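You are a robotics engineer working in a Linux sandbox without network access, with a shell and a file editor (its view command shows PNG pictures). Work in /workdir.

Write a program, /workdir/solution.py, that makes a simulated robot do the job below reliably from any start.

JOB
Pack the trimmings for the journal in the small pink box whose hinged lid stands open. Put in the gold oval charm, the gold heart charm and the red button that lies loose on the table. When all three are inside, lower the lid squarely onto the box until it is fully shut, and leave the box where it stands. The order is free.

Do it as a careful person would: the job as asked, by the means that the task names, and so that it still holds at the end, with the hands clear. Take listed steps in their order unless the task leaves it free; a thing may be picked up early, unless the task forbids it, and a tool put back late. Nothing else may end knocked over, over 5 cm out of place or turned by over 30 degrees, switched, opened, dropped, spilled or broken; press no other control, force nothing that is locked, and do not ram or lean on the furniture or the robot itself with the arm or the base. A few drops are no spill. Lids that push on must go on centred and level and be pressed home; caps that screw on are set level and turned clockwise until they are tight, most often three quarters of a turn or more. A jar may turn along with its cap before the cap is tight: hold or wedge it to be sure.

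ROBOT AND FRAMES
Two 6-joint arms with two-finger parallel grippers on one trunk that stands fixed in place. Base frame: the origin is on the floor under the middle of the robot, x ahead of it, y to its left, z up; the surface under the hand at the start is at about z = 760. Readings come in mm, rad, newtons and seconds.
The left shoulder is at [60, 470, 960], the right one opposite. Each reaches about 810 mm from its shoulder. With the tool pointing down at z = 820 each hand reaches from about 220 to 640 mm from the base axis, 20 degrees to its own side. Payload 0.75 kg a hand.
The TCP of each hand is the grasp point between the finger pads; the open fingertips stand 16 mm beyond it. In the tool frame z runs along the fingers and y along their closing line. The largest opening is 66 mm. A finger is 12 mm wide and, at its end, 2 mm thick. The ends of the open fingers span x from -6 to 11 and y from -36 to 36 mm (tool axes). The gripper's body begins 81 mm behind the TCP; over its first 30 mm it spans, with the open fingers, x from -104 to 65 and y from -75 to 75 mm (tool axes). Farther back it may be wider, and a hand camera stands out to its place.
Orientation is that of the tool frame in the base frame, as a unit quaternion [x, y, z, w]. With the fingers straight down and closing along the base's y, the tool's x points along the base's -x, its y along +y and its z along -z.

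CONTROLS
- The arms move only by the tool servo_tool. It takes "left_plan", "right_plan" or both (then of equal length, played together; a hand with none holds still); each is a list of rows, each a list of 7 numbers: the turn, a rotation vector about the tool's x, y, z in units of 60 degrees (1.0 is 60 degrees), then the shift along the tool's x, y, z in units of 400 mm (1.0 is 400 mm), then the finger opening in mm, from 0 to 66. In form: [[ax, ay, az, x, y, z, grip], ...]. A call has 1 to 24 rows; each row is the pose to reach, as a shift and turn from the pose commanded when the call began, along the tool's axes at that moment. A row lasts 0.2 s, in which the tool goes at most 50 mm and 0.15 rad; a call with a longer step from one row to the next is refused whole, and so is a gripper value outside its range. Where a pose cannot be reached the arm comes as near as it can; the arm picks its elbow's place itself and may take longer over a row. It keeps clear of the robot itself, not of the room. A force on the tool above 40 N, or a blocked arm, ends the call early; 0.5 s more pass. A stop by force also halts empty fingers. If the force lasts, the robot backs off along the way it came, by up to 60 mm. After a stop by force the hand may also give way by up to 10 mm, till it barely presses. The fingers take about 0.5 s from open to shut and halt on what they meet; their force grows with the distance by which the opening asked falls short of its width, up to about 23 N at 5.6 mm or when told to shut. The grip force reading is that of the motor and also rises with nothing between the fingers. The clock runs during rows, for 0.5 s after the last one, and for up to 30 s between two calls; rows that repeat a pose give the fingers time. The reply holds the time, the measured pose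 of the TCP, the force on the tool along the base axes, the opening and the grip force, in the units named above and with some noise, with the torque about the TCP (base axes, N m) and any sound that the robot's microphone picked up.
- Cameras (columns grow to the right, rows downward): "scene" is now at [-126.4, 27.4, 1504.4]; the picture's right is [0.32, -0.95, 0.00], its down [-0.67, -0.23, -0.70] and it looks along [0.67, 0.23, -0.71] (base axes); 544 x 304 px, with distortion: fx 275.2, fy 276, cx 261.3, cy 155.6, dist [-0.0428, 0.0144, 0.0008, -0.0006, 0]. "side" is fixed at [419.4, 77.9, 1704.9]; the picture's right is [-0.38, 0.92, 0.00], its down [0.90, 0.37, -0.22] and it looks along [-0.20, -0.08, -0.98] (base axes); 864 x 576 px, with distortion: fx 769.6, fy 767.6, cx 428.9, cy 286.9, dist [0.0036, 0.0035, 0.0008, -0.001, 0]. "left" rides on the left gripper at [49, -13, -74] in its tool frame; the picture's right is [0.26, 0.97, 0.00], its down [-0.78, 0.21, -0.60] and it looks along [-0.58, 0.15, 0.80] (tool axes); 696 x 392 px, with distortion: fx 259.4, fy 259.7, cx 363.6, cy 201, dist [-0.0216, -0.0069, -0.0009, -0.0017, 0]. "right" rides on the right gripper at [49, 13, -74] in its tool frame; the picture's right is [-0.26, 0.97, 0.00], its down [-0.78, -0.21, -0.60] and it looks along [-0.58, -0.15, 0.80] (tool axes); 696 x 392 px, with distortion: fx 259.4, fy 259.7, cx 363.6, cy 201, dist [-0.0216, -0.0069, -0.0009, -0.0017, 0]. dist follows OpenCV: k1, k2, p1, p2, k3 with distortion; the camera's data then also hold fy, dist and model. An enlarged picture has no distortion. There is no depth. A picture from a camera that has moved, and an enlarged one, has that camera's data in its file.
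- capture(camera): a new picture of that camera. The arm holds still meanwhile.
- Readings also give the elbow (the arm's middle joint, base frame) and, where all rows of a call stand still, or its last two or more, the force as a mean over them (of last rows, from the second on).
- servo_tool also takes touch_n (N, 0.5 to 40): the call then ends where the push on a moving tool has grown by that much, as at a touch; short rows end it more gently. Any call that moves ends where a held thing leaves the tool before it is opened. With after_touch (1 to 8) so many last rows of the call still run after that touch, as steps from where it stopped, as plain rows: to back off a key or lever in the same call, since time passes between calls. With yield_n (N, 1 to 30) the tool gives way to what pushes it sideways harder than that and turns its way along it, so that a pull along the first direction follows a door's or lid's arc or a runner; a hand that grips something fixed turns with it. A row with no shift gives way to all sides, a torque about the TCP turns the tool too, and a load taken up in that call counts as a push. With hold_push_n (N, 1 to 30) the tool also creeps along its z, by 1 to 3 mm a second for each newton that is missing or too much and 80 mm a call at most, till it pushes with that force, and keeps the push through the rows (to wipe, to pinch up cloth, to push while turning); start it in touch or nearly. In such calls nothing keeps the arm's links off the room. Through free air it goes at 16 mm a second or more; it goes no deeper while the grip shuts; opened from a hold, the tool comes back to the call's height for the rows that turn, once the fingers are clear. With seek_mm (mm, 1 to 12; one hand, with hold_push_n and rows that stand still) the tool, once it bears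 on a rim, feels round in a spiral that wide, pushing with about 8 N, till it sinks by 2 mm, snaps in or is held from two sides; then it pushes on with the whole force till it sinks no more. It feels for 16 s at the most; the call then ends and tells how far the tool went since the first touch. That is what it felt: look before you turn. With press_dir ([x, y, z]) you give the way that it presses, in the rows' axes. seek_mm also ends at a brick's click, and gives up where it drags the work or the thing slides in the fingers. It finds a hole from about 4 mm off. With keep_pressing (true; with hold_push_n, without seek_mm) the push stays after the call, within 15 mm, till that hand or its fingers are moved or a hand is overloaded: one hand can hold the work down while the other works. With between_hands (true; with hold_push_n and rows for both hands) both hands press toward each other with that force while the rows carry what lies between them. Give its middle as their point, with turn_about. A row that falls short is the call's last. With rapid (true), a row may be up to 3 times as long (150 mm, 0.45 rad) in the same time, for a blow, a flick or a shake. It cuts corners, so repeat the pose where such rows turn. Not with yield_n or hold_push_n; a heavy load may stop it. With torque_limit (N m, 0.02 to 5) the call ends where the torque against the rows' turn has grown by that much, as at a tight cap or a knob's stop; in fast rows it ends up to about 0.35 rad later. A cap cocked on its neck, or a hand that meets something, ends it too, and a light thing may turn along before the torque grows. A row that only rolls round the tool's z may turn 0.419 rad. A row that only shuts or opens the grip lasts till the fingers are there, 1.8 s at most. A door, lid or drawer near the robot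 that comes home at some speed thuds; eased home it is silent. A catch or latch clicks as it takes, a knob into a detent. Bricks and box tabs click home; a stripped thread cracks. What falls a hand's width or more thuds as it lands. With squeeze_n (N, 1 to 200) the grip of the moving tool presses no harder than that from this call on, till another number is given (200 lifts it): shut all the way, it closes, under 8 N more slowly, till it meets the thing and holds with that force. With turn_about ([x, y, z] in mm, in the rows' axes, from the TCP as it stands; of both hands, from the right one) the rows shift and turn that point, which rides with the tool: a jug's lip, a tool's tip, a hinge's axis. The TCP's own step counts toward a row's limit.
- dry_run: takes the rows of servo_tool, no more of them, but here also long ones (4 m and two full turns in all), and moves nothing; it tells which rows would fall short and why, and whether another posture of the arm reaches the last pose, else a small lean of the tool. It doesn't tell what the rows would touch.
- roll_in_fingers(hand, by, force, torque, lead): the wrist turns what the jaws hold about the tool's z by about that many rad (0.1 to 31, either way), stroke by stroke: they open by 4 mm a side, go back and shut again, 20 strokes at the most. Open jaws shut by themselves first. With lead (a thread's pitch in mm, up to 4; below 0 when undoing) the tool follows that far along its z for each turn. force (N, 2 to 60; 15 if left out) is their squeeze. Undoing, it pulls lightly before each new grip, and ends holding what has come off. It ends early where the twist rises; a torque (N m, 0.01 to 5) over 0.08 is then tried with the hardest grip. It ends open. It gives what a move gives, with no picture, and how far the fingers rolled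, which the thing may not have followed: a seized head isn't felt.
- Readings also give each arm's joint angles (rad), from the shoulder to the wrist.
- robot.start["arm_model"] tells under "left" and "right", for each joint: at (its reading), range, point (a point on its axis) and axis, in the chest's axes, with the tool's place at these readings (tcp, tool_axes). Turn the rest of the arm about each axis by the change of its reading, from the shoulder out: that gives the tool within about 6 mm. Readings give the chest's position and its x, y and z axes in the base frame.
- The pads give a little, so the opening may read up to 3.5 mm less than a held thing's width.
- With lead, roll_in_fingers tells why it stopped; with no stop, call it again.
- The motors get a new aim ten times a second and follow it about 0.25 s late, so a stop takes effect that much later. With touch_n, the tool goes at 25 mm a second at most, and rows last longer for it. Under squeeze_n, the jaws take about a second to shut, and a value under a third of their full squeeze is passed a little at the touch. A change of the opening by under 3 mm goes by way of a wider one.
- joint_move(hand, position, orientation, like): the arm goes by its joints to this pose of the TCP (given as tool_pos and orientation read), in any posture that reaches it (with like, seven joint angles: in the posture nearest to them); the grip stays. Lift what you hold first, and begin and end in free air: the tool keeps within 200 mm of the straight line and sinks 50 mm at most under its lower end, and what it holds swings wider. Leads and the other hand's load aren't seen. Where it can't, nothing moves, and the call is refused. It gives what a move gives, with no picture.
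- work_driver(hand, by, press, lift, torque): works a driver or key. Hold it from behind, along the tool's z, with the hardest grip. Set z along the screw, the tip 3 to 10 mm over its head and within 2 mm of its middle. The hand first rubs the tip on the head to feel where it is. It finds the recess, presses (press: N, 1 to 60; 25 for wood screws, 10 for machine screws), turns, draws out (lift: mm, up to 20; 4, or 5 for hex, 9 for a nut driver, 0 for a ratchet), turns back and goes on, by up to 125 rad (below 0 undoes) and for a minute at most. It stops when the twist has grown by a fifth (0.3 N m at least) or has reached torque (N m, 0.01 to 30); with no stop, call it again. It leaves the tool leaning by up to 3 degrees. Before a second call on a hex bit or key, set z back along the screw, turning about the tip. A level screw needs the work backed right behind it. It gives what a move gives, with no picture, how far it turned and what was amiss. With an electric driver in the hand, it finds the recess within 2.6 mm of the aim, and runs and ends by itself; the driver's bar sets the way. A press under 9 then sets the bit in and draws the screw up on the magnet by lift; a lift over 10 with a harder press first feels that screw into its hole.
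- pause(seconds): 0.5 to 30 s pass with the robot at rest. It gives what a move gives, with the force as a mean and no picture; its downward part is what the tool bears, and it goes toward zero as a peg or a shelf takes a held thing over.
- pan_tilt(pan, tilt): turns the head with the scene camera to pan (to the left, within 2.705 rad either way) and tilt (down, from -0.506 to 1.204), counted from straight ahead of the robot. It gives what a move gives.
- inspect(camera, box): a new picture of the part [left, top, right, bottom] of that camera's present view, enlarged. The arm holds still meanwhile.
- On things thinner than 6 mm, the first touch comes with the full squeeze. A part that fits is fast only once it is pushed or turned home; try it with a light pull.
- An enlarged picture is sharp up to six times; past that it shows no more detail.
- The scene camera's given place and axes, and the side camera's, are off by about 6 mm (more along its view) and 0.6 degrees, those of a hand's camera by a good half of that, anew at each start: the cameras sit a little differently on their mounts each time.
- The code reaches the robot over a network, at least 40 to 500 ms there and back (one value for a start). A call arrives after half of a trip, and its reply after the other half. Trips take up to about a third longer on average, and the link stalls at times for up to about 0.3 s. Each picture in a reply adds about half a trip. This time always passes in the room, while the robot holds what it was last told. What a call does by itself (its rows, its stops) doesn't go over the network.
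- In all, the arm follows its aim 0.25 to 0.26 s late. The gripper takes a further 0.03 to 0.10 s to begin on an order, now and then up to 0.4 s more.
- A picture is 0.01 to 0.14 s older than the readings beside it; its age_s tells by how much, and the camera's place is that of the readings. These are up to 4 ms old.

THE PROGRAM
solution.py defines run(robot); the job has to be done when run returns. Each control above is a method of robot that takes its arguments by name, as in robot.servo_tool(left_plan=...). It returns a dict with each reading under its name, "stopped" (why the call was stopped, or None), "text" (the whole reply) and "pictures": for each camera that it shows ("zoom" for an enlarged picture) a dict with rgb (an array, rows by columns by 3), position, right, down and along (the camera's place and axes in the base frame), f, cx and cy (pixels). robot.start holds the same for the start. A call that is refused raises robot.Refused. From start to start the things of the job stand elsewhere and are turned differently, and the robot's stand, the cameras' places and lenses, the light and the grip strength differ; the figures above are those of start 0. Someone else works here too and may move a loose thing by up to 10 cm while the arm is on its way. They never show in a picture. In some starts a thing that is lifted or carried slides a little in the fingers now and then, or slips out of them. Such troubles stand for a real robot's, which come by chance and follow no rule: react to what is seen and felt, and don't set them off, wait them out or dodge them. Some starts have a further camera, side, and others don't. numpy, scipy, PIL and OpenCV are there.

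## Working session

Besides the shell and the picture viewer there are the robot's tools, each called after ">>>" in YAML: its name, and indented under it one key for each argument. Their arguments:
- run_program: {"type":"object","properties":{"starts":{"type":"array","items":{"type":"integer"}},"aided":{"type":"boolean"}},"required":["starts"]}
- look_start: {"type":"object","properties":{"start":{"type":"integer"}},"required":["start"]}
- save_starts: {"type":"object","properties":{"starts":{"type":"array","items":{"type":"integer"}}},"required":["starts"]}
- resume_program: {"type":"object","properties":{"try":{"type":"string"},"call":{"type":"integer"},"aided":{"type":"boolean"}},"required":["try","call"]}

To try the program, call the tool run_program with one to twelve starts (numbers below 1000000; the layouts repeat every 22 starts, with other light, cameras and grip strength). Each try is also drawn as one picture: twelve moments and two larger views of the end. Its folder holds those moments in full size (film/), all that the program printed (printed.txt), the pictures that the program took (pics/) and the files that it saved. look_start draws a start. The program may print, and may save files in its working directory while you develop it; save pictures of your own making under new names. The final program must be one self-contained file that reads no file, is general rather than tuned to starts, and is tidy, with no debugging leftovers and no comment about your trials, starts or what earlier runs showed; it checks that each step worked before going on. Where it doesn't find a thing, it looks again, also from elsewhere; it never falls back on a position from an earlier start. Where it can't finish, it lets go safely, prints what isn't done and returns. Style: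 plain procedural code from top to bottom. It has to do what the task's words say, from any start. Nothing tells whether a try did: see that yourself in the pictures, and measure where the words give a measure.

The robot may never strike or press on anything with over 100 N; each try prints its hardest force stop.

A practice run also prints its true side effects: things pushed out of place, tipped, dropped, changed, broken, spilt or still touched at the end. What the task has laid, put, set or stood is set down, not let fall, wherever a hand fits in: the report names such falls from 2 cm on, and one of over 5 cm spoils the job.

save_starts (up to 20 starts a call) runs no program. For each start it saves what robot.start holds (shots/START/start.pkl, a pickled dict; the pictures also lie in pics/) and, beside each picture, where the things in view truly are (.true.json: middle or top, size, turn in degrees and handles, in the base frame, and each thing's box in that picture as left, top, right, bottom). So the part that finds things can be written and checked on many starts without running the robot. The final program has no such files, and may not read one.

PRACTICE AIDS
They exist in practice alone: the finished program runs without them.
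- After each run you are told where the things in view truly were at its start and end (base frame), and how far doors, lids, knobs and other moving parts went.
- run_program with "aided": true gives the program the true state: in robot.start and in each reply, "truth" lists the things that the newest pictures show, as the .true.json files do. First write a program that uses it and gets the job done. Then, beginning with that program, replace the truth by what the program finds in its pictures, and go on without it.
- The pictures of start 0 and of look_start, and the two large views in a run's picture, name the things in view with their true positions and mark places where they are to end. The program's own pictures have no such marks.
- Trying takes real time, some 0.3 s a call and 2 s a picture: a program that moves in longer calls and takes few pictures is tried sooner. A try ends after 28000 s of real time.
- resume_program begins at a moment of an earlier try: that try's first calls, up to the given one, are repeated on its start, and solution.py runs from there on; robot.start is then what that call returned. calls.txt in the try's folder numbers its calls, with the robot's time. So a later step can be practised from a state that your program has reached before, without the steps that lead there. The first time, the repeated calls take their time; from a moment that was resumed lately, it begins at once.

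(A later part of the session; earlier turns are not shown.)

```bash
cd /workdir && cat src/e_steps.py
```

```text
# ---------------------------------------------------------------- looking

def fixed_cameras(job):
    return [camera for camera in ("scene", "side") if camera in job["robot"].start["pictures"]]


def overviews(job):
    """Views of the desk from the fixed cameras; later ones have the arms and the head turned other ways."""
    for outward, swing in ((55, 0), (85, 35), (85, -35)):
        for hand in HANDS:
            park(job, hand, outward * DEG)
        dx, dy, dz = job["est"][BOX][:3] - job["robot"].start["pictures"]["scene"]["position"]
        job["reading"] = job["robot"].pan_tilt(pan=float(np.arctan2(dy, dx) + swing * DEG),
                                               tilt=float(min(np.arctan2(-dz, np.hypot(dx, dy)), 1.2)))
        for camera in fixed_cameras(job):
            yield snap(job, camera)


def pink_places(view):
    """Places on the table under pink patches of about the box's size within reach, the nearest first."""
    places = []
    mask = cv2.morphologyEx(np.uint8(pink_mask(view)), cv2.MORPH_CLOSE, np.ones((3, 3), np.uint8))
    mask = cv2.morphologyEx(mask, cv2.MORPH_OPEN, np.ones((5, 5), np.uint8))
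    for contour in cv2.findContours(mask, cv2.RETR_EXTERNAL, cv2.CHAIN_APPROX_NONE)[0]:
        outline = on_plane(view, contour, TABLE + 40) - 40 * UP
        middle = outline.mean(axis=0)
        if 3000 < cv2.contourArea(np.float32(outline[:, :2])) < 45000:
            places.append((min(length(middle - SHOULDER[hand]) for hand in HANDS), middle))
    return [place for distance, place in sorted(places, key=lambda entry: entry[0]) if distance < 850]


def bare_places(view, box):
    """Places round the box where this view shows nothing but the plain table."""
    places = []
    for place in np.vstack([ring(box[:3], 115, 12), ring(box[:3], 150, 12)]):
        pixels = project(view, np.vstack([ring(place, radius, radius) for radius in (6, 14, 22, 30, 38)]))
        grey = sample(view["rgb"][..., 1], pixels)
        tint = np.hypot(sample(view["redness"], pixels), sample(view["yellowness"], pixels))
        if grey.max() < 1.8 * grey.min() and tint.max() < 0.25:
            places.append(place)
    return places


def find_box(job):
    for view in overviews(job):
        for place in pink_places(view)[:4]:
            close = zoom(job, view, place, 230)
            for angles in ([LID_OPEN], [0, 30 * DEG, 80 * DEG]) if close else ():
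                score, box = search_box(close, place, angles)
                if score > 0.55:
                    job["est"][BOX] = np.r_[box[:2], job["est"][BOX][2], box[3:]]
                    job["cov"][BOX, BOX] += np.diag([10, 10, 0, 0.03, 0.05]) ** 2
                    job["things"] = spot_things(job, close) | job["things"]
                    job["bare"] = bare_places(close, box)
                    job["access"] = {hand: plan_drop(dict(job, things={}), hand, ring(TIP, 14), 32, floor_spots(box))[0]
                                     for hand in HANDS}
                    return
    raise Setback("the pink box is not to be seen")


def lose_box(job):
    job["access"], job["gauged"] = None, set()
    job["things"] = {name: thing for name, thing in job["things"].items() if name not in job["packed"]}
    raise Setback("the box is not as it was seen before")


def note_things(job, view):
    """Remember the trimmings in a view, unless they are known to lie elsewhere, and return them all."""
    seen = spot_things(job, view)
    for name, thing in seen.items():
        if length(thing["at"] - job["things"].get(name, thing)["at"]) < 35:
            job["things"][name] = thing
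    return seen


def track_box(job, view):
    """Refine the estimates by what a hand view shows of the box, and notice if it has been moved."""
    before = job["est"][BOX].copy()
    if gauge(job, view) is not False:
        return
    if gauge(job, view, loose=True):
        if length(box_corners(job["est"][BOX]) - box_corners(before)).max() > 15:
            lose_box(job)
    elif pink_share(view, box_corners(before)) < 0.8:
        lose_box(job)


def look(job, hand):
    """Take a hand picture, keep track of the box by it, and return the trimmings seen."""
    view = snap(job, hand)
    track_box(job, view)
    return note_things(job, view)


def go_to_see(job, hand, points, unlike=()):
    cost, pose = plan_look(job, hand, points, unlike)
    if cost > TOO_TIGHT:
        raise Setback(f"the {hand} hand cannot get a view")
    travel(job, hand, pose, 66)
    return snap(job, hand)


def box_marks(box):
    """Points to have in view for a good look at the box: on its floor, beside its rim and beside its lid's edge."""
    corners = np.vstack([lattice((-66, 66), (-50, 40), [38]), swung(lattice((-66, 66), [-56], [38]), box[4])])
    return np.vstack([floor_spots(box), from_box(box, corners)])


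def view_box(job, hand, unlike=()):
    """Look at the box from above and make sure of its place and of the lid's angle; returns the trimmings seen."""
    view = go_to_see(job, hand, box_marks(job["est"][BOX]), unlike)
    angle = lid_angle(view, job["est"][BOX])
    swung_on = abs(angle - job["est"][BOX][4]) > 12 * DEG
    if swung_on:
        job["est"][BOX][4] = angle
    if not (gauge(job, view, loose=swung_on) or gauge(job, view, loose=True)):
        lose_box(job)
    return note_things(job, view)


def bring_in(job, hand):
    """Get the other arm out of the way. Where the box is new to a hand, measure its camera's mount and gauge it."""
    park(job, OTHER[hand])
    if hand in job["gauged"]:
        return
    views = []
    for _ in range(4):
        views.append(go_to_see(job, hand, box_marks(job["est"][BOX]), [view["joints"] for view in views]))
    job["mount"][hand] = fit_mount(views, hand)
    fits = 0
    for view in views:
        place_camera(job, view)
        fits += bool(gauge(job, view, loose=not fits))
    if fits < 2:
        lose_box(job)
    job["gauged"].add(hand)
    for view in views:
        place_camera(job, view)
        note_things(job, view)


def scan(job):
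    """Look the desk over, a view at a time: with the fixed cameras, then with the hands in and round the box."""
    box = job["est"][BOX].copy()
    yield
    for camera, place in product(fixed_cameras(job), [box[:3], *ring(box[:3], 200, 6)]):
        for hand in HANDS:
            park(job, hand)
        close = zoom(job, snap(job, camera), place, 170)
        if close:
            yield note_things(job, close)
    near = from_box(box, np.array([(0, 0, WALL), (0, 85, 0), (110, 0, 0), (0, -90, 0), (-110, 0, 0)]))
    for place in [*near, *ring(box[:3], 220)]:
        able = [hand for hand in HANDS if job["access"][hand] < np.inf]
        hand = min(able or HANDS, key=lambda hand: length(place - SHOULDER[hand]))
        if plan_look(job, hand, ring(place, 30))[0] < TOO_TIGHT:
            bring_in(job, hand)
            yield note_things(job, go_to_see(job, hand, ring(place, 30)))


def locate(job, name):
    """Find a trimming and confirm it from close above. Gives the hand that did so, which is the one to take it."""
    for _ in scan(job):
        postures = []
        while name in job["things"] and len(postures) < 3:
            hand = choose_hand(job, job["things"][name])
            bring_in(job, hand)
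            place = job["things"].pop(name)["at"]
            view = go_to_see(job, hand, ring(place, 22), postures)
            postures.append(view["joints"])
            track_box(job, view)
            if name in note_things(job, view) and length(job["things"][name]["at"] - place) < 25:
                job["litter"] = litter_edges(job, view, place)
                return hand
    return None


def sight(job, hand, name):
    """Look at a trimming again on the way down to it."""
    before = job["things"][name]["at"]
    thing = look(job, hand).get(name)
    if not thing or length(thing["at"] - before) > 12:
        raise Setback(f"the {name} is not where it was seen")
    return thing


# ---------------------------------------------------------------- the steps

def slide_out(job, hand, name, axes, shift):
    """Put the fingertips on a trimming that lies awkwardly, a little behind its middle, and draw it into the open."""
    thing = sight(job, hand, name)
    top = grasp_pose(job, thing, axes)[0] + THICK * UP - 3 * shift / length(shift)
    set_grip(job, hand, TIPS_TOGETHER)
    for height in (9, 3):
        glide(job, hand, backed((top, axes), height), 8)
    touch_down(job, hand)
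    job["things"][name] = dict(thing, at=thing["at"] + shift)
    pressed = pose_now(job, hand)[0] - 3 * UP
    path = straight((pressed, axes), (pressed + shift, axes), 5)
    for k in range(0, len(path), 4):
        follow(job, hand, path[k:k + 4])
    rise(job, hand, 40)


def pinch_up(job, hand, name, axes):
    for height in (8, 3):
        glide(job, hand, backed(grasp_pose(job, sight(job, hand, name), axes), height), 8)
    touch_down(job, hand)
    thing = sight(job, hand, name)
    aside, off_centre, _ = (grasp_pose(job, thing, axes)[0] - pose_now(job, hand)[0]) * [1, 1, 0] @ axes
    if abs(aside) > 4 or abs(off_centre) > 8:
        raise Setback(f"the fingers came down beside the {name}")
    set_grip(job, hand, 0)
    if not holds_thing(job, hand):
        job["misses"].append(thing["at"])
        raise Setback(f"the fingers missed the {name}")
    job["load"] = {"hand": hand, "name": name, "thing": job["things"].pop(name), "rim": ring(0, 14) @ axes + TIP}
    rise(job, hand, OVER_TABLE)


def pick_up(job, name):
    hand = locate(job, name)
    if not hand:
        raise Setback(f"the {name} is not to be seen")
    thing = job["things"][name]
    if over_floor(job["est"][BOX], thing["at"]):
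        job["packed"].add(name)
        return
    plans = [plan_pick(job, hand, thing) + (None,)]
    if plans[0][0] > 2 * SLIDE_COST:
        plans.append(plan_slide(job, hand, thing))
    cost, axes, opening, shift = min(plans, key=lambda plan: plan[0])
    if cost > TOO_TIGHT:
        raise Setback(f"there is no room to get at the {name}")
    travel(job, hand, backed(grasp_pose(job, thing, axes), 70), opening)
    glide(job, hand, backed(grasp_pose(job, sight(job, hand, name), axes), 28), 8)
    if shift is None:
        pinch_up(job, hand, name, axes)
    else:
        slide_out(job, hand, name, axes, shift)


def check_load(job):
    """If the held trimming is gone, it is first sought under the hand."""
    load = job["load"]
    if not holds_thing(job, load["hand"]):
        below = np.r_[tip_of(pose_now(job, load["hand"]))[:2], job["est"][BOX][2]]
        job["things"][load["name"]], job["load"] = dict(load["thing"], at=below), None
        raise Setback(f"the {load['name']} slipped out of the fingers")


def put_down(job):
    """Set the held trimming down in the box, or on the table for the other hand if that gets in much better."""
    check_load(job)
    hand, name, rim = job["load"]["hand"], job["load"]["name"], job["load"]["rim"]
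    box, opening = job["est"][BOX].copy(), round(job["reading"][hand + "_grip_width"]) + 9
    cost, goal = plan_drop(job, hand, rim, opening, floor_spots(box))
    if cost > RELAY_COST + job["access"][OTHER[hand]] and job["access"][OTHER[hand]] < job["access"][hand]:
        spots = relay_spots(job, OTHER[hand])
        if spots:
            cost, goal = min((cost, goal), plan_drop(job, hand, rim, opening, spots), key=lambda plan: plan[0])
    if cost > TOO_TIGHT:
        raise Setback(f"there is no room to set the {name} down")
    entry = backed(goal, OVER_RIM - WALL)
    path = plan_carry(job, hand, entry, rim)
    if not path:
        travel(job, hand, entry)
    for k in range(0, len(path), 6):
        follow(job, hand, path[k:k + 6])
        check_load(job)
    look(job, hand)
    for height in (24, 10, 1):
        glide(job, hand, backed(rebased(goal, box, job["est"][BOX]), height), 6)
        check_load(job)
    place = tip_of(pose_now(job, hand))
    set_grip(job, hand, opening)
    job["things"][name], job["load"] = dict(job["load"]["thing"], at=place), None
    rise(job, hand, 70)
    set_grip(job, hand, 66)
    look(job, hand)
    if over_floor(job["est"][BOX], job["things"][name]["at"]):
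        job["packed"].add(name)


def check_contents(job, hand):
    """See every trimming in the box. One that does not show there may lie under another; it must not lie outside."""
    unseen, postures = set(TRIMMINGS), []
    while unseen and len(postures) < 3:
        seen = view_box(job, hand, postures)
        postures.append(joints(job, hand))
        unseen -= {name for name in seen if over_floor(job["est"][BOX], seen[name]["at"])}
    for name in sorted(unseen):
        job["things"].pop(name, None)
        if locate(job, name) and not over_floor(job["est"][BOX], job["things"][name]["at"]):
            job["packed"].discard(name)
            raise Setback(f"the {name} is not in the box")


def lead_lid_down(job, hand, settings):
    for height in (50, 24, 0):
        stages = lid_stages(job["est"][BOX][4], *settings[:2])
        poses = list(zip(*lid_poses(job["est"][BOX], stages, *settings[2:])))
        openings = 4 * np.round(stages[:, 3] / 4)
        if height == 50:
            travel(job, hand, backed(poses[0], height), openings[0])
        else:
            glide(job, hand, backed(poses[0], height), 8)
        look(job, hand)
    for k in range(1, len(poses), 4):
        follow(job, hand, poses[k:k + 4], openings[k:k + 4])


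def press_lid(job, hand, settings):
    """Push a lid that has stayed ajar down with the fingertips, till they feel it bear on the box."""
    box = job["est"][BOX]
    axes = lid_poses(box, lid_stages(LID_OPEN, *settings[:2]), *settings[2:])[1][-1]
    poses = [tip_at(from_box(box, swung(np.array([settings[4], -20, LID[1, 2] + 5]), angle)), axes)
             for angle in np.linspace(box[4] + 15 * DEG, 0, 10)]
    travel(job, hand, poses[0], TIPS_TOGETHER)
    follow(job, hand, poses)
    touch_down(job, hand)


def shut_lid(job):
    cost, settings, hand = min((plan_lid(job, hand) + (hand,) for hand in HANDS), key=lambda plan: plan[0])
    if cost > TOO_TIGHT:
        raise Setback("neither hand reaches the lid")
    bring_in(job, hand)
    if job["est"][BOX][4] > LID_FALLS:
        check_contents(job, hand)
        bring_in(job, hand)
        lead_lid_down(job, hand, settings)
    else:
        press_lid(job, hand, settings)
    view_box(job, hand)
    view_box(job, hand, [joints(job, hand)])
    job["shut"] = job["est"][BOX][4] < LID_SHUT
    if not job["shut"]:
        raise Setback("the lid is not shut")


def get_clear(job):
    """Set down whatever is held, open the fingers and lift both hands out of the way."""
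    if job["load"]:
        hand, job["load"] = job["load"]["hand"], None
        pose = pose_now(job, hand)
        skin = gripper_points(32)
        for drop in np.arange(0, height_of(job, pose) - WALL, 2):
            if clearance(job["est"][BOX], backed(pose, -2), skin) > 2:
                pose = backed(pose, -2)
        glide(job, hand, pose, 6)
    for hand in HANDS:
        if job["grip"][hand] == 0:
            set_grip(job, hand, max(job["reading"][hand + "_grip_width"], 10) + 9)
        rise(job, hand, SAFE_HEIGHT)


def next_task(job, setbacks):
    """The name of the trimming to pack next, or "lid", or None once nothing is left that can be done."""
    if job["load"]:
        tasks = [job["load"]["name"]]
    else:
        tasks = [name for name in TRIMMINGS if name not in job["packed"]] or ["lid"] * (not job["shut"])
    return min((task for task in tasks if setbacks.count(task) < MOST_SETBACKS),
               key=lambda task: setbacks.count(task) // 3, default=None)


def work_on(job, task):
    if not (job["load"] and job["access"]):
        get_clear(job)
    if not job["access"]:
        find_box(job)
    if task == "lid":
        shut_lid(job)
    elif job["est"][BOX][4] < LID_FALLS:
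        lose_box(job)
    else:
        for _ in range(4):
            if not job["load"]:
                pick_up(job, task)
            if job["load"]:
                put_down(job)
            if task in job["packed"]:
                return
        raise Setback(f"the {task} is not in the box yet")


def new_job(robot):
    """All that the program knows and keeps track of."""
    job = {"robot": robot, "reading": robot.start, "cast": {}, "things": {}, "bare": [],
           "litter": np.zeros((0, 3)), "misses": [],
           "packed": set(), "gauged": set(), "load": None, "access": None, "shut": False,
           "aim": {}, "grip": {}, "way": {}, "mount": {}, "lens": {}, "failed": {}}
    for hand in HANDS:
        job["aim"][hand], job["grip"][hand] = read_pose(job, hand), 66
        job["way"][hand], job["mount"][hand], job["failed"][hand] = np.zeros(6), np.zeros(6), []
        lens = job["lens"][hand] = mounted(bare_view(robot.start["pictures"][hand]), hand, np.zeros(6))
        lens["free"] = cv2.erode(free_of_fingers(lens, 66), np.ones((21, 21)), borderValue=0)
    x, y, _ = (job["aim"]["left"][0] + job["aim"]["right"][0]) / 2
    job["est"] = np.r_[np.zeros(12), x + 50, y, TABLE, 0, LID_OPEN]
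    job["cov"] = np.diag(np.r_[ZERO_SPREAD, ZERO_SPREAD, 1, 1, 2, 0.01, 0.01]) ** 2
    return job


def run(robot):
    job, setbacks = new_job(robot), []
    while task := next_task(job, setbacks):
        try:
            work_on(job, task)
        except (Setback, robot.Refused) as trouble:
            print("Setback:", trouble)
            setbacks.append(task)
            for hand in HANDS:
                job["failed"][hand].append(joints(job, hand))
    try:
        get_clear(job)
        for hand in HANDS:
            park(job, hand)
    except (Setback, robot.Refused) as trouble:
        print("The hands may not be clear:", trouble)
    undone = [f"the {name} is not in the box" for name in TRIMMINGS if name not in job["packed"]]
    undone += [] if job["shut"] else ["the lid is not shut"]
    print("Not done: " + ", ".join(undone) if undone else "The trimmings are in the box and its lid is shut.")
```

```bash
cd /workdir && cat src/c_vision.py
```

```text
# ---------------------------------------------------------------- pictures

def project(view, points, distort=True):
    x, y, z = np.moveaxis((points - view["at"]) @ view["axes"], -1, 0)
    x, y = x / np.maximum(z, 1), y / np.maximum(z, 1)
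    if distort:
        k1, k2, p1, p2 = view["dist"][:4]
        r2 = np.minimum(x * x + y * y, 3.5)
        bulge = 1 + k1 * r2 + k2 * r2 * r2 + np.clip(2 * (p1 * y + p2 * x), -0.1, 0.1)
        x, y = x * bulge + p2 * r2, y * bulge + p1 * r2
    return np.stack([x, y], -1) * view["focal"] + view["centre"]


def on_plane(view, pixels, z):
    """Where the rays through these pixels come down to a height."""
    flat = (np.reshape(pixels, (-1, 1, 2)) - view["centre"]) / view["focal"]
    flat = cv2.undistortPoints(flat, np.eye(3), view["dist"])[:, 0]
    rays = np.c_[flat, np.ones(len(flat))] @ view["axes"].T
    return view["at"] + rays * (z - view["at"][2]) / np.minimum(rays[:, 2:], -0.01)


def sample(image, pixels, outside=0.0):
    return map_coordinates(image, [pixels[..., 1], pixels[..., 0]], order=1, cval=outside)


def bare_view(picture):
    return {"rgb": cv2.GaussianBlur(picture["rgb"].astype(np.float32), (0, 0), 0.7),
            "at": np.array(picture["position"], float),
            "axes": Rotation.from_matrix(np.c_[picture["right"], picture["down"], picture["along"]]).as_matrix(),
            "focal": np.array([picture["f"], picture.get("fy", picture["f"])]),
            "centre": np.array([picture["cx"], picture["cy"]]),
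            "dist": np.array(picture.get("dist", np.zeros(5)), float),
            "free": np.ones(picture["rgb"].shape[:2], np.float32)}


def mounted(view, hand, error):
    """The view as from the hand camera's place in the tool frame; error is the mount's turn and shift."""
    axes = turned("ZYZ", [MIRROR[hand] * 14.82 * DEG, -36.63 * DEG, np.pi / 2])
    return dict(view, at=CAMERA[hand] + error[3:], axes=spun(error[:3]) @ axes)


def free_of_fingers(tool_view, opening):
    covered = np.zeros(tool_view["rgb"].shape[:2], np.uint8)
    for side, k in product((-1, 1), range(len(FINGER) - 2)):
        corners = np.vstack([lattice(s[1:3], side * (s[3:] + opening / 2), s[:1]) for s in FINGER[k:k + 2]])
        cv2.fillConvexPoly(covered, cv2.convexHull(project(tool_view, corners, False).astype(np.int32)), 1)
    return 1 - cv2.dilate(covered, np.ones((5, 5), np.uint8)).astype(np.float32)


def make_view(job, camera, picture):
    """A picture with its colour cast taken out, its hues, and the best known place of its camera."""
    view = bare_view(picture)
    if camera not in job["cast"]:
        pixels = view["rgb"].reshape(-1, 3) + 1
        ratios = np.log(pixels / pixels[:, 1:2])
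        grey = (np.abs(ratios).max(axis=1) < 0.22) & (pixels[:, 1] > 45) & (pixels[:, 1] < 170)
        job["cast"][camera] = np.exp(np.median(ratios[grey], axis=0)) if grey.any() else 1.0
    view["rgb"] = view["rgb"] / job["cast"][camera]
    red, green, blue = np.log(cv2.split(view["rgb"] + 6))
    view.update(camera=camera, redness=red - green, yellowness=green - blue)
    if camera in HANDS:
        nominal = mounted(view, camera, np.zeros(6))
        tool_axes = view["axes"] @ nominal["axes"].T
        view["joints"] = inverse(camera, (view["at"] - tool_axes @ nominal["at"], tool_axes))
        view["opening"] = job["reading"][camera + "_grip_width"]
        place_camera(job, view)
    return view


def place_camera(job, view):
    hand = view["camera"]
    at, axes = view["pose"] = forward(hand, view["joints"] + job["est"][ZEROS[hand]])
    actual = mounted(view, hand, job["mount"][hand])
    view.update(at=at + axes @ actual["at"], axes=axes @ actual["axes"], free=free_of_fingers(actual, view["opening"]))


def snap(job, camera):
    return make_view(job, camera, job["robot"].capture(camera=camera)["pictures"][camera])


def zoom(job, view, place, radius):
    """An enlarged view of the surroundings of a place, or None if the camera does not face it."""
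    middle = project(view, place)
    size = np.array(view["rgb"].shape[1::-1])
    half = radius * view["focal"] / length(place - view["at"]) * [1, 0.75]
    low, high = np.clip(middle - half, 0, size - 1), np.clip(middle + half, 0, size - 1)
    if np.any(high - low < half):
        return None
    reply = job["robot"].inspect(camera=view["camera"], box=[int(v) for v in np.r_[low, high]])
    return make_view(job, view["camera"], reply["pictures"]["zoom"])


def find_edges(signal, pixels, normals, reach, ratio):
    """Along each normal, the steepest drop of the signal to under that ratio of it, and the size of the drop."""
    steps = np.arange(-reach - 3, reach + 3.1, 0.5)
    values = sample(signal, pixels[:, None] + normals[:, None] * steps[:, None])
    drops = values[:, 4:-8] - values[:, 8:-4]
    valid = np.where(values[:, 12:] < ratio * values[:, :-12], drops, 0)
    rows, best = np.arange(len(pixels)), np.clip(valid.argmax(axis=1), 1, drops.shape[1] - 2)
    before, peak, after = [drops[rows, best + k] for k in (-1, 0, 1)]
    between = np.clip((after - before) / np.maximum(2 * peak - before - after, 1e-3) / 2, -1, 1)
    return pixels + normals * (steps[6 + best] + between / 2)[:, None], valid[rows, best]


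def fit_edges(locate, found, normals, x, prior, noise):
    """Robust least squares: adjust x till locate(x) lies on the edges found. Gives x, its covariance and the misses."""
    def misses(y):
        return np.sum((locate(y) - found) * normals, axis=1)
    stiffness = np.linalg.inv(prior)
    for _ in range(5):
        miss = misses(x)
        slopes = np.array([misses(x + step) - miss for step in 1e-5 * np.eye(len(x))]) / 1e-5
        weighted = slopes / (noise ** 2 + miss ** 2)
        covariance = np.linalg.inv(stiffness + weighted @ slopes.T)
        x = x - covariance @ (stiffness @ x + weighted @ miss)
    return x, covariance, misses(x)


def fit_mount(views, hand):
    """How the hand camera truly sits, from the outline of the wide-open fingers in these views."""
    points, ahead = [], []
    for side, (a, b, count) in product((-1, 1), FINGER_EDGES):
        line = (np.linspace(a, b, count + 2) + [0, 33, 0])[::side] * [1, side, 1]
        points.append(line[1:-1])
        ahead.append(line[2:])
    points, nominal = np.vstack(points), mounted(views[0], hand, np.zeros(6))
    along = project(nominal, np.vstack(ahead)) - project(nominal, points)
    normals = along[:, ::-1] * [-1, 1] / length(along)[:, None]
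    greys = [np.sqrt(view["rgb"].mean(axis=2)) for view in views]
    shifts = lattice(*[range(-11, 12)] * 3)
    pixels = project(nominal, points - shifts[:, None])
    contrast = sum(np.clip(sample(g, pixels + 2 * normals) - sample(g, pixels - 2 * normals), 0, 1.5) for g in greys)
    error = np.r_[0, 0, 0, shifts[contrast.sum(axis=1).argmax()]]
    for reach in (5, 3, 2):
        pixels = project(mounted(nominal, hand, error), points)
        found, drops = map(np.concatenate, zip(*[find_edges(g, pixels, -normals, reach, 1) for g in greys]))
        which = np.nonzero(drops > 0.3)[0]
        seen = which % len(points)
        error = fit_edges(lambda x: project(mounted(nominal, hand, x), points[seen]), found[which], normals[seen],
                          error, np.diag([0.005] * 3 + [3.0] * 3) ** 2, reach / 4)[0]
    return error


# ---------------------------------------------------------------- seeing the box

def rounded(low, high, radius, bevel):
    """Corner points of a block with rounded upright edges and bevelled level ones."""
    points = []
    for angle, (inset, drop) in product((0, np.pi / 4, np.pi / 2), ((1, 0), (0.3, 0.3), (0, 1))):
        out = radius - inset * bevel
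        corner = (high - low) / 2 - [radius - out * np.cos(angle), radius - out * np.sin(angle), drop * bevel]
        points.append((low + high) / 2 + corner * lattice((-1, 1), (-1, 1), (-1, 1)))
    return np.vstack(points)


BODY_CORNERS, LID_CORNERS = rounded(*BODY, 3.9, 1.0), rounded(*LID, 1.8, 1.8)


def box_corners(box, change=np.zeros(7)):
    """Corner points of body and lid, after a small turn, shift and swing of the lid."""
    corners = from_box(box, np.array([BODY_CORNERS, swung(LID_CORNERS, box[4] + change[6])]))
    return (corners - box[:3]) @ spun(change[:3]).T + box[:3] + change[3:6]


def silhouette(view, corners, border=0, scale=1.0):
    image = np.zeros(np.int32(np.array(view["free"].shape) * scale) + 2 * border, np.float32)
    for solid in project(view, corners, False):
        cv2.fillConvexPoly(image, cv2.convexHull(np.int32(np.round(solid * scale + border))), 1)
    return image


def pink_mask(view):
    red, yellow = view["redness"], view["yellowness"]
    return (red > 0.13) & (red < 0.85) & (yellow > -0.1) & (yellow < 0.08 + 0.35 * red)


def pink_share(view, corners):
    """How much of the box's silhouette is pink."""
    shape = silhouette(view, corners) * view["free"]
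    return np.sum(shape * pink_mask(view)) / max(shape.sum(), 1)


def best_shift(view, votes, box, border):
    """The shift in pixels that lays the box's silhouette on the most pink, and its score; votes is at half size."""
    scores = cv2.matchTemplate(silhouette(view, box_corners(box), border, 0.5), votes, cv2.TM_CCORR)
    _, score, _, where = cv2.minMaxLoc(scores)
    return 2 * (border - np.array(where)), score


def pink_votes(view):
    rows, columns = view["free"].shape
    return cv2.resize(np.where(pink_mask(view), view["free"], -view["free"]), (columns // 2, rows // 2))


def outline_points(view, corners):
    """Points along the box's outline, as weights of its corner points, with their outward normals in the picture."""
    flat = np.float32(project(view, corners, False))
    count, weights, normals = flat.shape[1], [], []
    for k in (0, 1):
        hull, other = cv2.convexHull(flat[k], returnPoints=False)[:, 0], cv2.convexHull(flat[1 - k])
        for i, j in zip(hull, np.roll(hull, -1)):
            side = flat[k, j] - flat[k, i]
            parts = int(min(length(side) / 4, length(corners[k, j] - corners[k, i]) / 3))
            for t in (np.arange(parts) + 0.5) / max(parts, 1):
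                normal = np.array([side[1], -side[0]]) / length(side)
                beyond = project(view, corners[k, i] * (1 - t) + corners[k, j] * t, False) + 2 * normal
                if cv2.pointPolygonTest(other, beyond.tolist(), True) < -3:
                    weights.append(np.bincount([k * count + i, k * count + j], [1 - t, t], 2 * count))
                    normals.append(normal)
    return np.reshape(weights, (-1, 2 * count)), np.reshape(normals, (-1, 2))


def fit_box(view, box, prior, shift=0):
    """Fit the box's outline to the edges of the pink. Gives the change (see box_corners), its covariance,
    and the share of the outline in view that fits, which is None if too little of it is in view."""
    signal = view["rgb"] @ np.float32([1, -1.6, 0.6])
    free = cv2.erode(view["free"], np.ones((9, 9), np.uint8), borderValue=0)
    change = np.zeros(7)
    for reach in (14, 10, 6, 4, 3, 2):
        corners = box_corners(box, change)
        weights, normals = outline_points(view, corners)
        pixels = project(view, weights @ corners.reshape(-1, 3)) + shift
        shown, shift = sample(free, pixels) > 0.5, 0
        if shown.sum() < 25:
            return change, prior, None
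        found, drops = find_edges(signal, pixels, normals, reach, 0.4)
        good = shown & (drops > 3) & (sample(free, found) > 0.5)
        change, covariance, misses = fit_edges(
            lambda x: project(view, weights[good] @ box_corners(box, x).reshape(-1, 3)),
            found[good], normals[good], change, prior, reach / 3)
    return change, covariance, np.sum(np.abs(misses) < 1.2) / shown.sum()


def search_box(view, near, lid_angles):
    """The box that best explains the pink about a place, whichever way it stands, and how well it does (0 to 1)."""
    votes, guesses, results = pink_votes(view), [], []
    for yaw, angle in product(np.arange(0, 360, 12) * DEG, lid_angles):
        shift, score = best_shift(view, votes, np.r_[near, yaw, angle], 50)
        middle = on_plane(view, project(view, near + 40 * UP) + shift, near[2] + 40)[0]
        guesses.append((score, np.r_[middle[:2], near[2], yaw, angle]))
    for _, box in sorted(guesses, key=lambda guess: -guess[0])[:8]:
        change, _, share = fit_box(view, box, np.diag([0.01, 0.01, 0.2, 20, 20, 2, 0.05]) ** 2)
        results.append(((share or 0) * pink_share(view, box_corners(box, change)), box + change[[3, 4, 5, 2, 6]]))
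    return max(results, key=lambda result: result[0])


def lid_angle(view, box):
    """The angle of the lid, roughly, at which the box's silhouette best covers the pink in a view."""
    votes = pink_votes(view)
    return max(np.linspace(0, LID_OPEN, 15), key=lambda angle: (
        best_shift(view, votes, np.r_[box[:4], angle], 8)[1] - 30 * abs(angle - box[4])))


def gauge(job, view, loose=False):
    """Refine the box's place and the arm's joint zeros from a hand view (a Kalman update); loose allows for a box
    or lid that has moved. False if the box is not where it was taken to be, None if the view does not tell."""
    hand, est, cov = view["camera"], job["est"].copy(), job["cov"].copy()
    cov[BOX, BOX] += np.diag([12, 12, 0, 0.1, 0.12] if loose else [0.5, 0.5, 0, 0.005, 0.01]) ** 2
    trial = dict(job, est=est)
    shift = best_shift(view, pink_votes(view), est[BOX], 30)[0] if loose else 0
    for shift in (shift, 0):
        box, (at, axes) = est[BOX], view["pose"]
        lever = np.eye(7, 6)
        lever[3:6, :3] = np.cross(np.eye(3), box[:3] - at).T
        moved = [forward(hand, view["joints"] + est[ZEROS[hand]] + step) for step in 1e-5 * np.eye(6)]
        twists = np.array([np.r_[Rotation.from_matrix(a @ axes.T).as_rotvec(), p - at] for p, a in moved]).T / 1e-5
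        effect = np.zeros((7, len(est)))
        effect[:, ZEROS[hand]] = -lever @ twists
        effect[[3, 4, 5, 2, 6], BOX] = np.eye(5)
        prior = effect @ cov @ effect.T + lever @ np.diag([0.004] * 3 + [0.9] * 3) ** 2 @ lever.T
        change, covariance, share = fit_box(view, box, prior, shift)
        if share is None or share < 0.55 or change @ np.linalg.solve(prior, change) > 45:
            place_camera(job, view)
            return None if share is None else False
        gain = cov @ effect.T @ np.linalg.inv(prior)
        est += gain @ change
        place_camera(trial, view)
    job["est"], job["cov"] = est, cov - gain @ (prior - covariance) @ gain.T
    return True


# ---------------------------------------------------------------- seeing the trimmings

def measure_patch(job, view, contour):
    """A patch of the picture as a flat thing on the table or on the box's floor: its middle and outline, the sizes of
    the matching ellipse, how much the outline waves about that, and the size of a pixel there."""
    box = job["est"][BOX]
    z = box[2] + THICK - 0.5
    if over_floor(box, on_plane(view, contour.mean(axis=0), z + WALL)[0]):
        z += WALL
    outline = np.float32(on_plane(view, contour, z)[:, :2])
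    m = cv2.moments(outline - outline[0])
    area = max(m["m00"], 1e-6)
    middle = outline[0] + np.array([m["m10"], m["m01"]]) / area
    spread, axes = np.linalg.eigh([[m["mu20"], m["mu11"]], [m["mu11"], m["mu02"]]])
    sizes = 4 * np.sqrt(np.maximum(spread / area, 1e-6))
    grain = np.sqrt(area / cv2.contourArea(contour))
    return {"at": np.r_[middle, z], "outline": outline - middle, "sizes": sizes[::-1] + grain, "grain": grain,
            "waviness": length(2 * (outline - middle) @ axes / sizes).std()}


def spot_things(job, view):
    """The trimmings that a view shows whole, by name."""
    red, yellow, grey = view["redness"], view["yellowness"], view["rgb"].mean(axis=2)
    gold = (yellow > 0.22) & (yellow > 1.1 * red) & (red > -0.03)
    rosy = (yellow < 0.1 + 0.35 * red) & (yellow > -0.2)
    box, best = job["est"][BOX], {}
    of_box = pink_mask(view) & (cv2.dilate(silhouette(view, box_corners(box)), np.ones((15, 15))) > 0)
    glare = (grey > 1.3 * cv2.medianBlur(np.uint8(np.clip(grey, 0, 255)), 101) + 15) & ~of_box
    plain = (np.hypot(red, yellow) < 0.2) | of_box
    free = cv2.erode(view["free"], np.ones((3, 3), np.uint8), borderValue=0)
    masks = [("gold", gold & (yellow > 0.42), 0), ("gold", gold, 0), ("gold", (gold | glare) & (red < 0.4), 1),
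             ("red", rosy & (red > 1.0), 0), ("red", rosy & (red > 0.72), 0), ("red", rosy & (red > 0.25), 2),
             ("red", rosy & (red > 0.25) & ~of_box | glare, 1)]
    for colour, mask, doubt in masks:
        mask = cv2.morphologyEx(np.uint8(mask), cv2.MORPH_OPEN, np.ones((2, 2), np.uint8), anchor=(-1, -1))
        for contour in cv2.findContours(mask, cv2.RETR_EXTERNAL, cv2.CHAIN_APPROX_NONE)[0]:
            if not 35 < cv2.contourArea(contour) < 6000 or sample(free, contour[:, 0]).mean() < 0.92:
                continue
            thing = measure_patch(job, view, contour)
            if thing["waviness"] > 0.22 or length(thing["at"] - box[:3]) > 480:
                continue
            patch = cv2.drawContours(np.zeros_like(mask), [contour], 0, 1, -1)
            if colour == "red" and np.mean((rosy & (red > 0.25))[patch > 0]) < 0.25:
                continue
            around = cv2.dilate(patch, np.ones((13, 13))) > cv2.dilate(patch, np.ones((7, 7)))
            contrast = np.log((view["rgb"][patch > 0].mean(axis=0) + 6) / (view["rgb"][around].mean(axis=0) + 6))
            rim = thing["at"] + 1.1 * np.pad(thing["outline"], ((0, 0), (0, 1)))
            if plain[around].mean() < 0.7 or length(contrast) < 0.3 or in_sight(box, view["at"], rim).mean() < 0.9:
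                continue
            for name, (its_colour, sizes, waviness) in TRIMMINGS.items():
                misfit = (doubt + np.sum(((thing["sizes"] - sizes) / (1.8 + 0.6 * thing["grain"])) ** 2)
                          + ((thing["waviness"] - np.hypot(waviness, 0.03 * thing["grain"])) / 0.03) ** 2)
                if its_colour == colour and misfit < best.get(name, {"misfit": 6})["misfit"]:
                    best[name] = dict(thing, misfit=misfit)
    names = sorted(best, key=lambda name: best[name]["misfit"])
    return {name: best[name] for k, name in enumerate(names)
            if all(length(best[name]["at"] - best[other]["at"]) > 8 for other in names[:k])}


def litter_edges(job, view, place):
    """Points on the table round a place where a view shows sharp edges, other than those of box and trimmings."""
    box = job["est"][BOX]
    shade = np.log(cv2.GaussianBlur(view["rgb"].mean(axis=2), (0, 0), 1) + 10)
    table = cv2.erode(view["free"] * (1 - silhouette(view, box_corners(box))), np.ones((17, 17)))
    points = lattice(place[0] + np.arange(-120, 121, 3), place[1] + np.arange(-120, 121, 3), box[2:3])
    points = points[gap_to(to_box(box, points), *BODY) > 20]
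    for thing in job["things"].values():
        points = points[length(points - thing["at"]) > 20]
    return points[sample(np.hypot(*np.gradient(shade)) * table, project(view, points)) > 0.052]
```

```bash
cd /workdir && for f in dev/wrap.py dev/build.sh dev/t_plan.py dev/summ.py dev/lp.py dev/ed.py dev/lib.py; do echo "=== $f"; cat $f; done; ls dev runs | head -100
```

```text
=== dev/wrap.py


# ================= DEV WRAPPER
import copy as _cp, pickle as _pk, traceback as _tb, sys as _sys, time as _time
_LOG=[]; _TXT=[]; _J={}
np.set_printoptions(suppress=True,linewidth=220,precision=1)
def _say(*a): _TXT.append(f"[{_J.get('n',0)}] "+' '.join(str(x) for x in a))
def _where(): return '>'.join(f.name for f in _tb.extract_stack() if f.name in globals() and not f.name.startswith('_') and f.name not in('run','work_on','command','follow','main'))
class _Rob:
    def __init__(s,r): s.r=r; s.start=r.start; s.Refused=r.Refused
    def __getattr__(s,k):
        def call(**kw):
            r=getattr(s.r,k)(**kw); _J['n']=_J.get('n',0)+1; job=_J['job']
            if r.get('truth'): _J['T'].update({t['name']:t for t in r['truth']})
            _LOG.append((k,_where(),r,{'est':job['est'].copy(),'cov':job['cov'].copy(),'mount':dict(job['mount']),'aim':dict(job['aim']),'cast':dict(job['cast']),'things':dict(job['things']),'kw':kw,'n':_J['n'],'more':_cp.deepcopy({k:v for k,v in job.items() if k not in ('robot','reading','lens','est','cov','mount','aim','cast','things')})}))
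            if r.get('stopped') or 'reach' in r['text'] or 'heard' in r: _say('TEXT',r.get('stopped'),r.get('heard'),r['text'][:120].split('\n')[0])
            return r
        return call
def _spy(name,after):
    f=globals()[name]
    def g(*a,**k):
        t=_time.time(); r=f(*a,**k); _J['dt']=_time.time()-t; after(r,*a,**k); return r
    globals()[name]=g
def _lean(a): return round(np.degrees(np.arccos(-a[2,2])))
def _a_follow(r,job,hand,poses,grips=None):
    p=pose_now(job,hand);R=job['reading']
    _say(_where(),hand[0],len(poses),'tip(box)',to_box(job['est'][BOX],tip_of(p)),'err',tip_of(p)-tip_of(poses[-1]),'dq',(joints(job,hand)-inverse(hand,poses[-1]))*1000,'F',R[hand+'_force'],'g',R[hand+'_grip_width'],'clr %.0f'%clearance(job['est'][BOX],p,gripper_points(round(R[hand+'_grip_width']))),('lid %s'%_J['T'].get('lid of the box of brass charms',{}).get('now')) if _J['T'] else '')
def _a_small(r,job,hand,*a):
    p=pose_now(job,hand);R=job['reading']
    _say(_where(),hand[0],a,'tip(box)',to_box(job['est'][BOX],tip_of(p)),'F',R[hand+'_force'],'g',R[hand+'_grip_width'],R[hand+'_finger_force'])
_spy('follow',_a_follow);_spy('nudge',_a_small);_spy('set_grip',_a_small)
_spy('new_job',lambda r,*a:_J.update(job=r))
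_spy('fit_box',lambda r,*a,**k:_J.update(share=r[2]))
_spy('gauge',lambda r,job,view,**k:_say('   gauge',k,r,'share',_J['share'] and round(_J['share'],2),job['est'][BOX]*[1,1,1,57.3,57.3],job['est'][ZEROS[view['camera']]]*57.3))
_spy('search_box',lambda r,*a:_say('   search_box %.2f'%r[0],r[1]*[1,1,1,57.3,57.3],'%.1fs'%_J['dt']))
_spy('spot_things',lambda r,job,view:_say('   seen',view['camera'],*[f"{n[:4]} {t['at'][:2]} {t['sizes']} m{t['misfit']:.1f};" for n,t in r.items()]))
_spy('plan_pick',lambda r,job,hand,*a,**k:_say('   plan_pick',hand,'%.1f'%r[0],_lean(r[1]),r[2],k,'litter',litter_near(job,a[0]['at'],30)) if 'relay' not in _where() and 'plan_slide' not in _where() else 0)
_spy('plan_slide',lambda r,*a:_say('   plan_slide','%.1f'%r[0],_lean(r[1]),r[3],'%.1fs'%_J['dt']))
_spy('plan_drop',lambda r,job,hand,*a:_say('   plan_drop',hand,'%.1f'%r[0],_lean(r[1][1]),to_box(job['est'][BOX],tip_of(r[1])),'%.1fs'%_J['dt']))
_spy('plan_carry',lambda r,*a:_say('   plan_carry',len(r),'%.1fs'%_J['dt']))
_spy('plan_lid',lambda r,job,hand:_say('   plan_lid',hand,'%.1f'%r[0],r[1]*[57.3,57.3,57.3,57.3,1]))
_run=run
def run(robot):
    _J['T']={t['name']:t for t in robot.start.get('truth') or []}
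    _LOG.append(('start','',robot.start,{}))
    try: _run(_Rob(robot))
    finally:
        _pk.dump(_LOG,open('log.pkl','wb')); open('trace.txt','w').write('\n'.join(_TXT)+'\n')
_print=print
def print(*a): _say('PRINT',*a); _print(f"[{_J.get('n')}]",*a)
=== dev/build.sh
#!/bin/bash
# build.sh [extra dev files...]; no args = final
cd /workdir
python - "$@" <<'P'
import sys,glob
s='\n\n'.join(open(f).read() for f in sorted(glob.glob('src/*.py')))
for f in sys.argv[1:]: s+=open('dev/'+f+'.py').read()
open('solution.py','w').write(s); compile(s,'solution.py','exec'); print(s.count('\n'),'lines')
P
=== dev/t_plan.py
from lib import *
def fake(t):
    a=np.linspace(0,2*np.pi,60);o=np.c_[np.cos(a),np.sin(a)]*np.array(t['size'][:2])/2
    return {'at':np.array(t['centre']),'outline':o@turned('z',t['yaw']*DEG)[:2,:2].T}
def lean(a): return round(np.degrees(np.arccos(-a[2,2])))
class R: pass
def setpose(job,h,p,g):
    job['reading']=dict(job['reading']);job['reading'].update({h+'_tool_pos':p[0],h+'_orientation':Rotation.from_matrix(p[1]).as_quat(),h+'_grip_width':g})
def mk(n):
    s,T=load(n);r=R();r.start=s;job=new_job(r);job['est'][BOX]=box=tbox(T)
    job['access']={h:plan_drop(job,h,ring(TIP,14),32,floor_spots(box))[0] for h in HANDS}
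    job['things']={k:fake(T[k]) for k in TRIMMINGS if k in T}
    job['bare']=[p for p in np.vstack([ring(box[:3],115,12),ring(box[:3],150,12)]) if 255<p[0]<470]
    return job,box
def simulate(job,name):
    job['slides']=0;o='';box=job['est'][BOX]
    for _ in range(4):
        t=job['things'][name];t0=time.time()
        h=choose_hand(job,t);P=[plan_pick(job,h,t)+(None,)]
        if P[0][0]>2*SLIDE_COST: P.append(plan_slide(job,h,t))
        c,a,op,d=min(P,key=lambda x:x[0])
        o+=f' {h[0]}{c:.0f}/{lean(a)}'
        if c>45: return o+' FAIL'
        p=grasp_pose(job,t,a)
        if d is not None:
            o+=f'S{np.int32(to_box(box,t["at"])[:2])}>{np.int32(to_box(box,t["at"]+d)[:2])}({time.time()-t0:.0f}s)';job['things'][name]=dict(t,at=t['at']+d);continue
        job['things'].pop(name);rim=ring(0,14)@a+TIP;setpose(job,h,backed(p,18),20)
        c,g=plan_drop(job,h,rim,30,floor_spots(box))
        if c>RELAY_COST+job['access'][OTHER[h]] and job['access'][OTHER[h]]<job['access'][h]:
            sp=relay_spots(job,OTHER[h])
            if sp: c,g=min((c,g),plan_drop(job,h,rim,30,sp),key=lambda x:x[0])
        t0=time.time();P=plan_carry(job,h,backed(g,40),rim)
        o+=f' d{c:.0f}/{lean(g[1])}{np.int32(to_box(box,tip_of(g))[:2])} c{len(P)}({time.time()-t0:.0f}s)'
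        job['things'][name]=dict(t,at=np.r_[tip_of(g)[:2],762])
        if over_floor(box,tip_of(g)): job['packed'].add(name);return o
    return o+' LOOP'
if __name__=='__main__':
  for n in map(int,sys.argv[1:]):
    job,box=mk(n)
    print(n,' |'.join(simulate(job,k) for k in list(job['things'])),'| lid %.1f'%min(plan_lid(job,h)[0] for h in HANDS),flush=True)
=== dev/summ.py
import sys,glob,re
for d in sorted(glob.glob(f'/workdir/runs/{sys.argv[1]}*')):
    t=open(d+'/trace.txt').read().split('\n')
    clr=[(int(m[1]),l) for l in t if (m:=re.search(r'clr (-?\d+)',l)) and 'lead_lid' not in l and 'shut_lid>view_box' not in l]
    g=[l for l in t if ' gauge' in l]
    c=min(clr)
    print(d.split('_')[-1],'search',[l.split()[2] for l in t if 'search_box' in l],'gauge F',[l.split()[0] for l in g if '} False' in l],'minclr',c[0],' '.join(c[1].split()[:2]),'sounds',[(l.split()[0],l.split()[3]) for l in t if 'TEXT' in l],'lid',re.findall(r'(-?[\d.]+) *\] \[',g[-1]),'scan',sum('scan' in l for l in t),'highcarry',sum('plan_carry 0' in l for l in t))
=== dev/lp.py
# lp.py RUN COLS SCALE callnumbers... : pictures with model overlay
from lib import *
def getlog(d): return pickle.load(open(glob.glob(f'/workdir/runs/{d}')[0]+'/log.pkl','rb'))
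def replay(L,n):
    k,w,r,st=L[n];last=[x[2] for x in L[:n+1] if 'left_tool_pos' in x[2]][-1]
    job={'reading':last,'est':st['est'].copy(),'cov':st['cov'].copy(),'mount':st['mount'],'cast':dict(st['cast']),'things':dict(st['things']),'aim':st['aim']}
    p=list(r['pictures'].values())[0]
    return job,make_view(job,st['kw']['camera'],p),p
if __name__=='__main__':
    L=getlog(sys.argv[1]);ims=[];sc=float(sys.argv[3])
    ns=[n for a in sys.argv[4:] for n in (range(int(a.split('-')[0]),int(a.split('-')[-1])+1))]
    for n in ns:
        if n>=len(L) or not L[n][2].get('pictures') or 'camera' not in L[n][3]['kw']: continue
        job,v,p=replay(L,n);job['est']=L[min(n+1,len(L)-1)][3]['est']
        if v['camera'] in HANDS: place_camera(job,v)
        im=cv2.resize(p['rgb'],None,fx=sc,fy=sc)
        for s in project(v,box_corners(job['est'][BOX])):
            for q in s: cv2.circle(im,tuple(np.int32(np.clip(q*sc,-5000,5000))),1,(0,255,0),-1)
        ims.append(lab(im,f'{n} {v["camera"]}'))
    save('/workdir/dev/m.png',grid(ims,int(sys.argv[2])))
=== dev/ed.py
def sub(f,a,b):
    f='/workdir/src/'+f
    s=open(f).read(); assert s.count(a)==1,(f,a,s.count(a)); open(f,'w').write(s.replace(a,b))
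def fn(f,name,text):
    """replace a top-level function"""
    import re
    f='/workdir/src/'+f
    s=open(f).read(); i=s.index('def '+name+'('); m=re.search(r'\n\n\n(?=\S)',s[i:]); j=i+m.end() if m else len(s)
    text=text.strip('\n')
    open(f,'w').write((s[:i]+(text+'\n\n\n' if text else '')+s[j:]).rstrip('\n')+'\n')
=== dev/lib.py
import sys,glob,pickle,json,time; sys.path.insert(0,'/workdir/dev')
from mont import grid,lab,save
from common import load
exec(''.join(open(f).read() for f in sorted(glob.glob('/workdir/src/*.py'))))
np.set_printoptions(suppress=True,linewidth=200,precision=2)
def tbox(T):
    B=T['box of brass charms'];return np.r_[B['centre'][:2],760,B['yaw']*DEG,T['lid of the box of brass charms']['now']*DEG]
def mkjob(s):
    return {'reading':s,'est':np.zeros(17),'cov':np.diag(np.r_[ZERO_SPREAD,ZERO_SPREAD,12,12,3,.03,.03])**2,'cast':{},'mount':{h:np.zeros(6) for h in HANDS},'gauged':{h:0 for h in HANDS},'things':{}}
dev:
build.sh
common.py
ed.py
err.pkl
err.py
err2.py
fing.py
geo.py
kin.py
lag.py
lib.py
lp.py
m.png
m_scene.png
m_side.png
mont.py
moves.py
mp.py
p1.py
p2.py
p3.py
probe_lib.py
res.py
summ.py
t2.py
t3.py
t_carry.py
t_false.py
t_find.py
t_lit.py
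t_mount.py
t_plan.py
t_shape.py
truth.py
v1.py
v2.py
wrap.py
x.py

runs:
003_start0
004_start12
004_start2
005_start12
005_start13
005_start19
005_start2
005_start29
005_start33
005_start5
005_start8
006_start0
006_start12
006_start7
007_start0
007_start12
007_start9
008_start14
008_start17
008_start21
008_start6
009_start14
010_start14
011_start14
012_start1
012_start10
012_start14
012_start4
013_start24
013_start30
013_start35
013_start38
013_start4
013_start43
```

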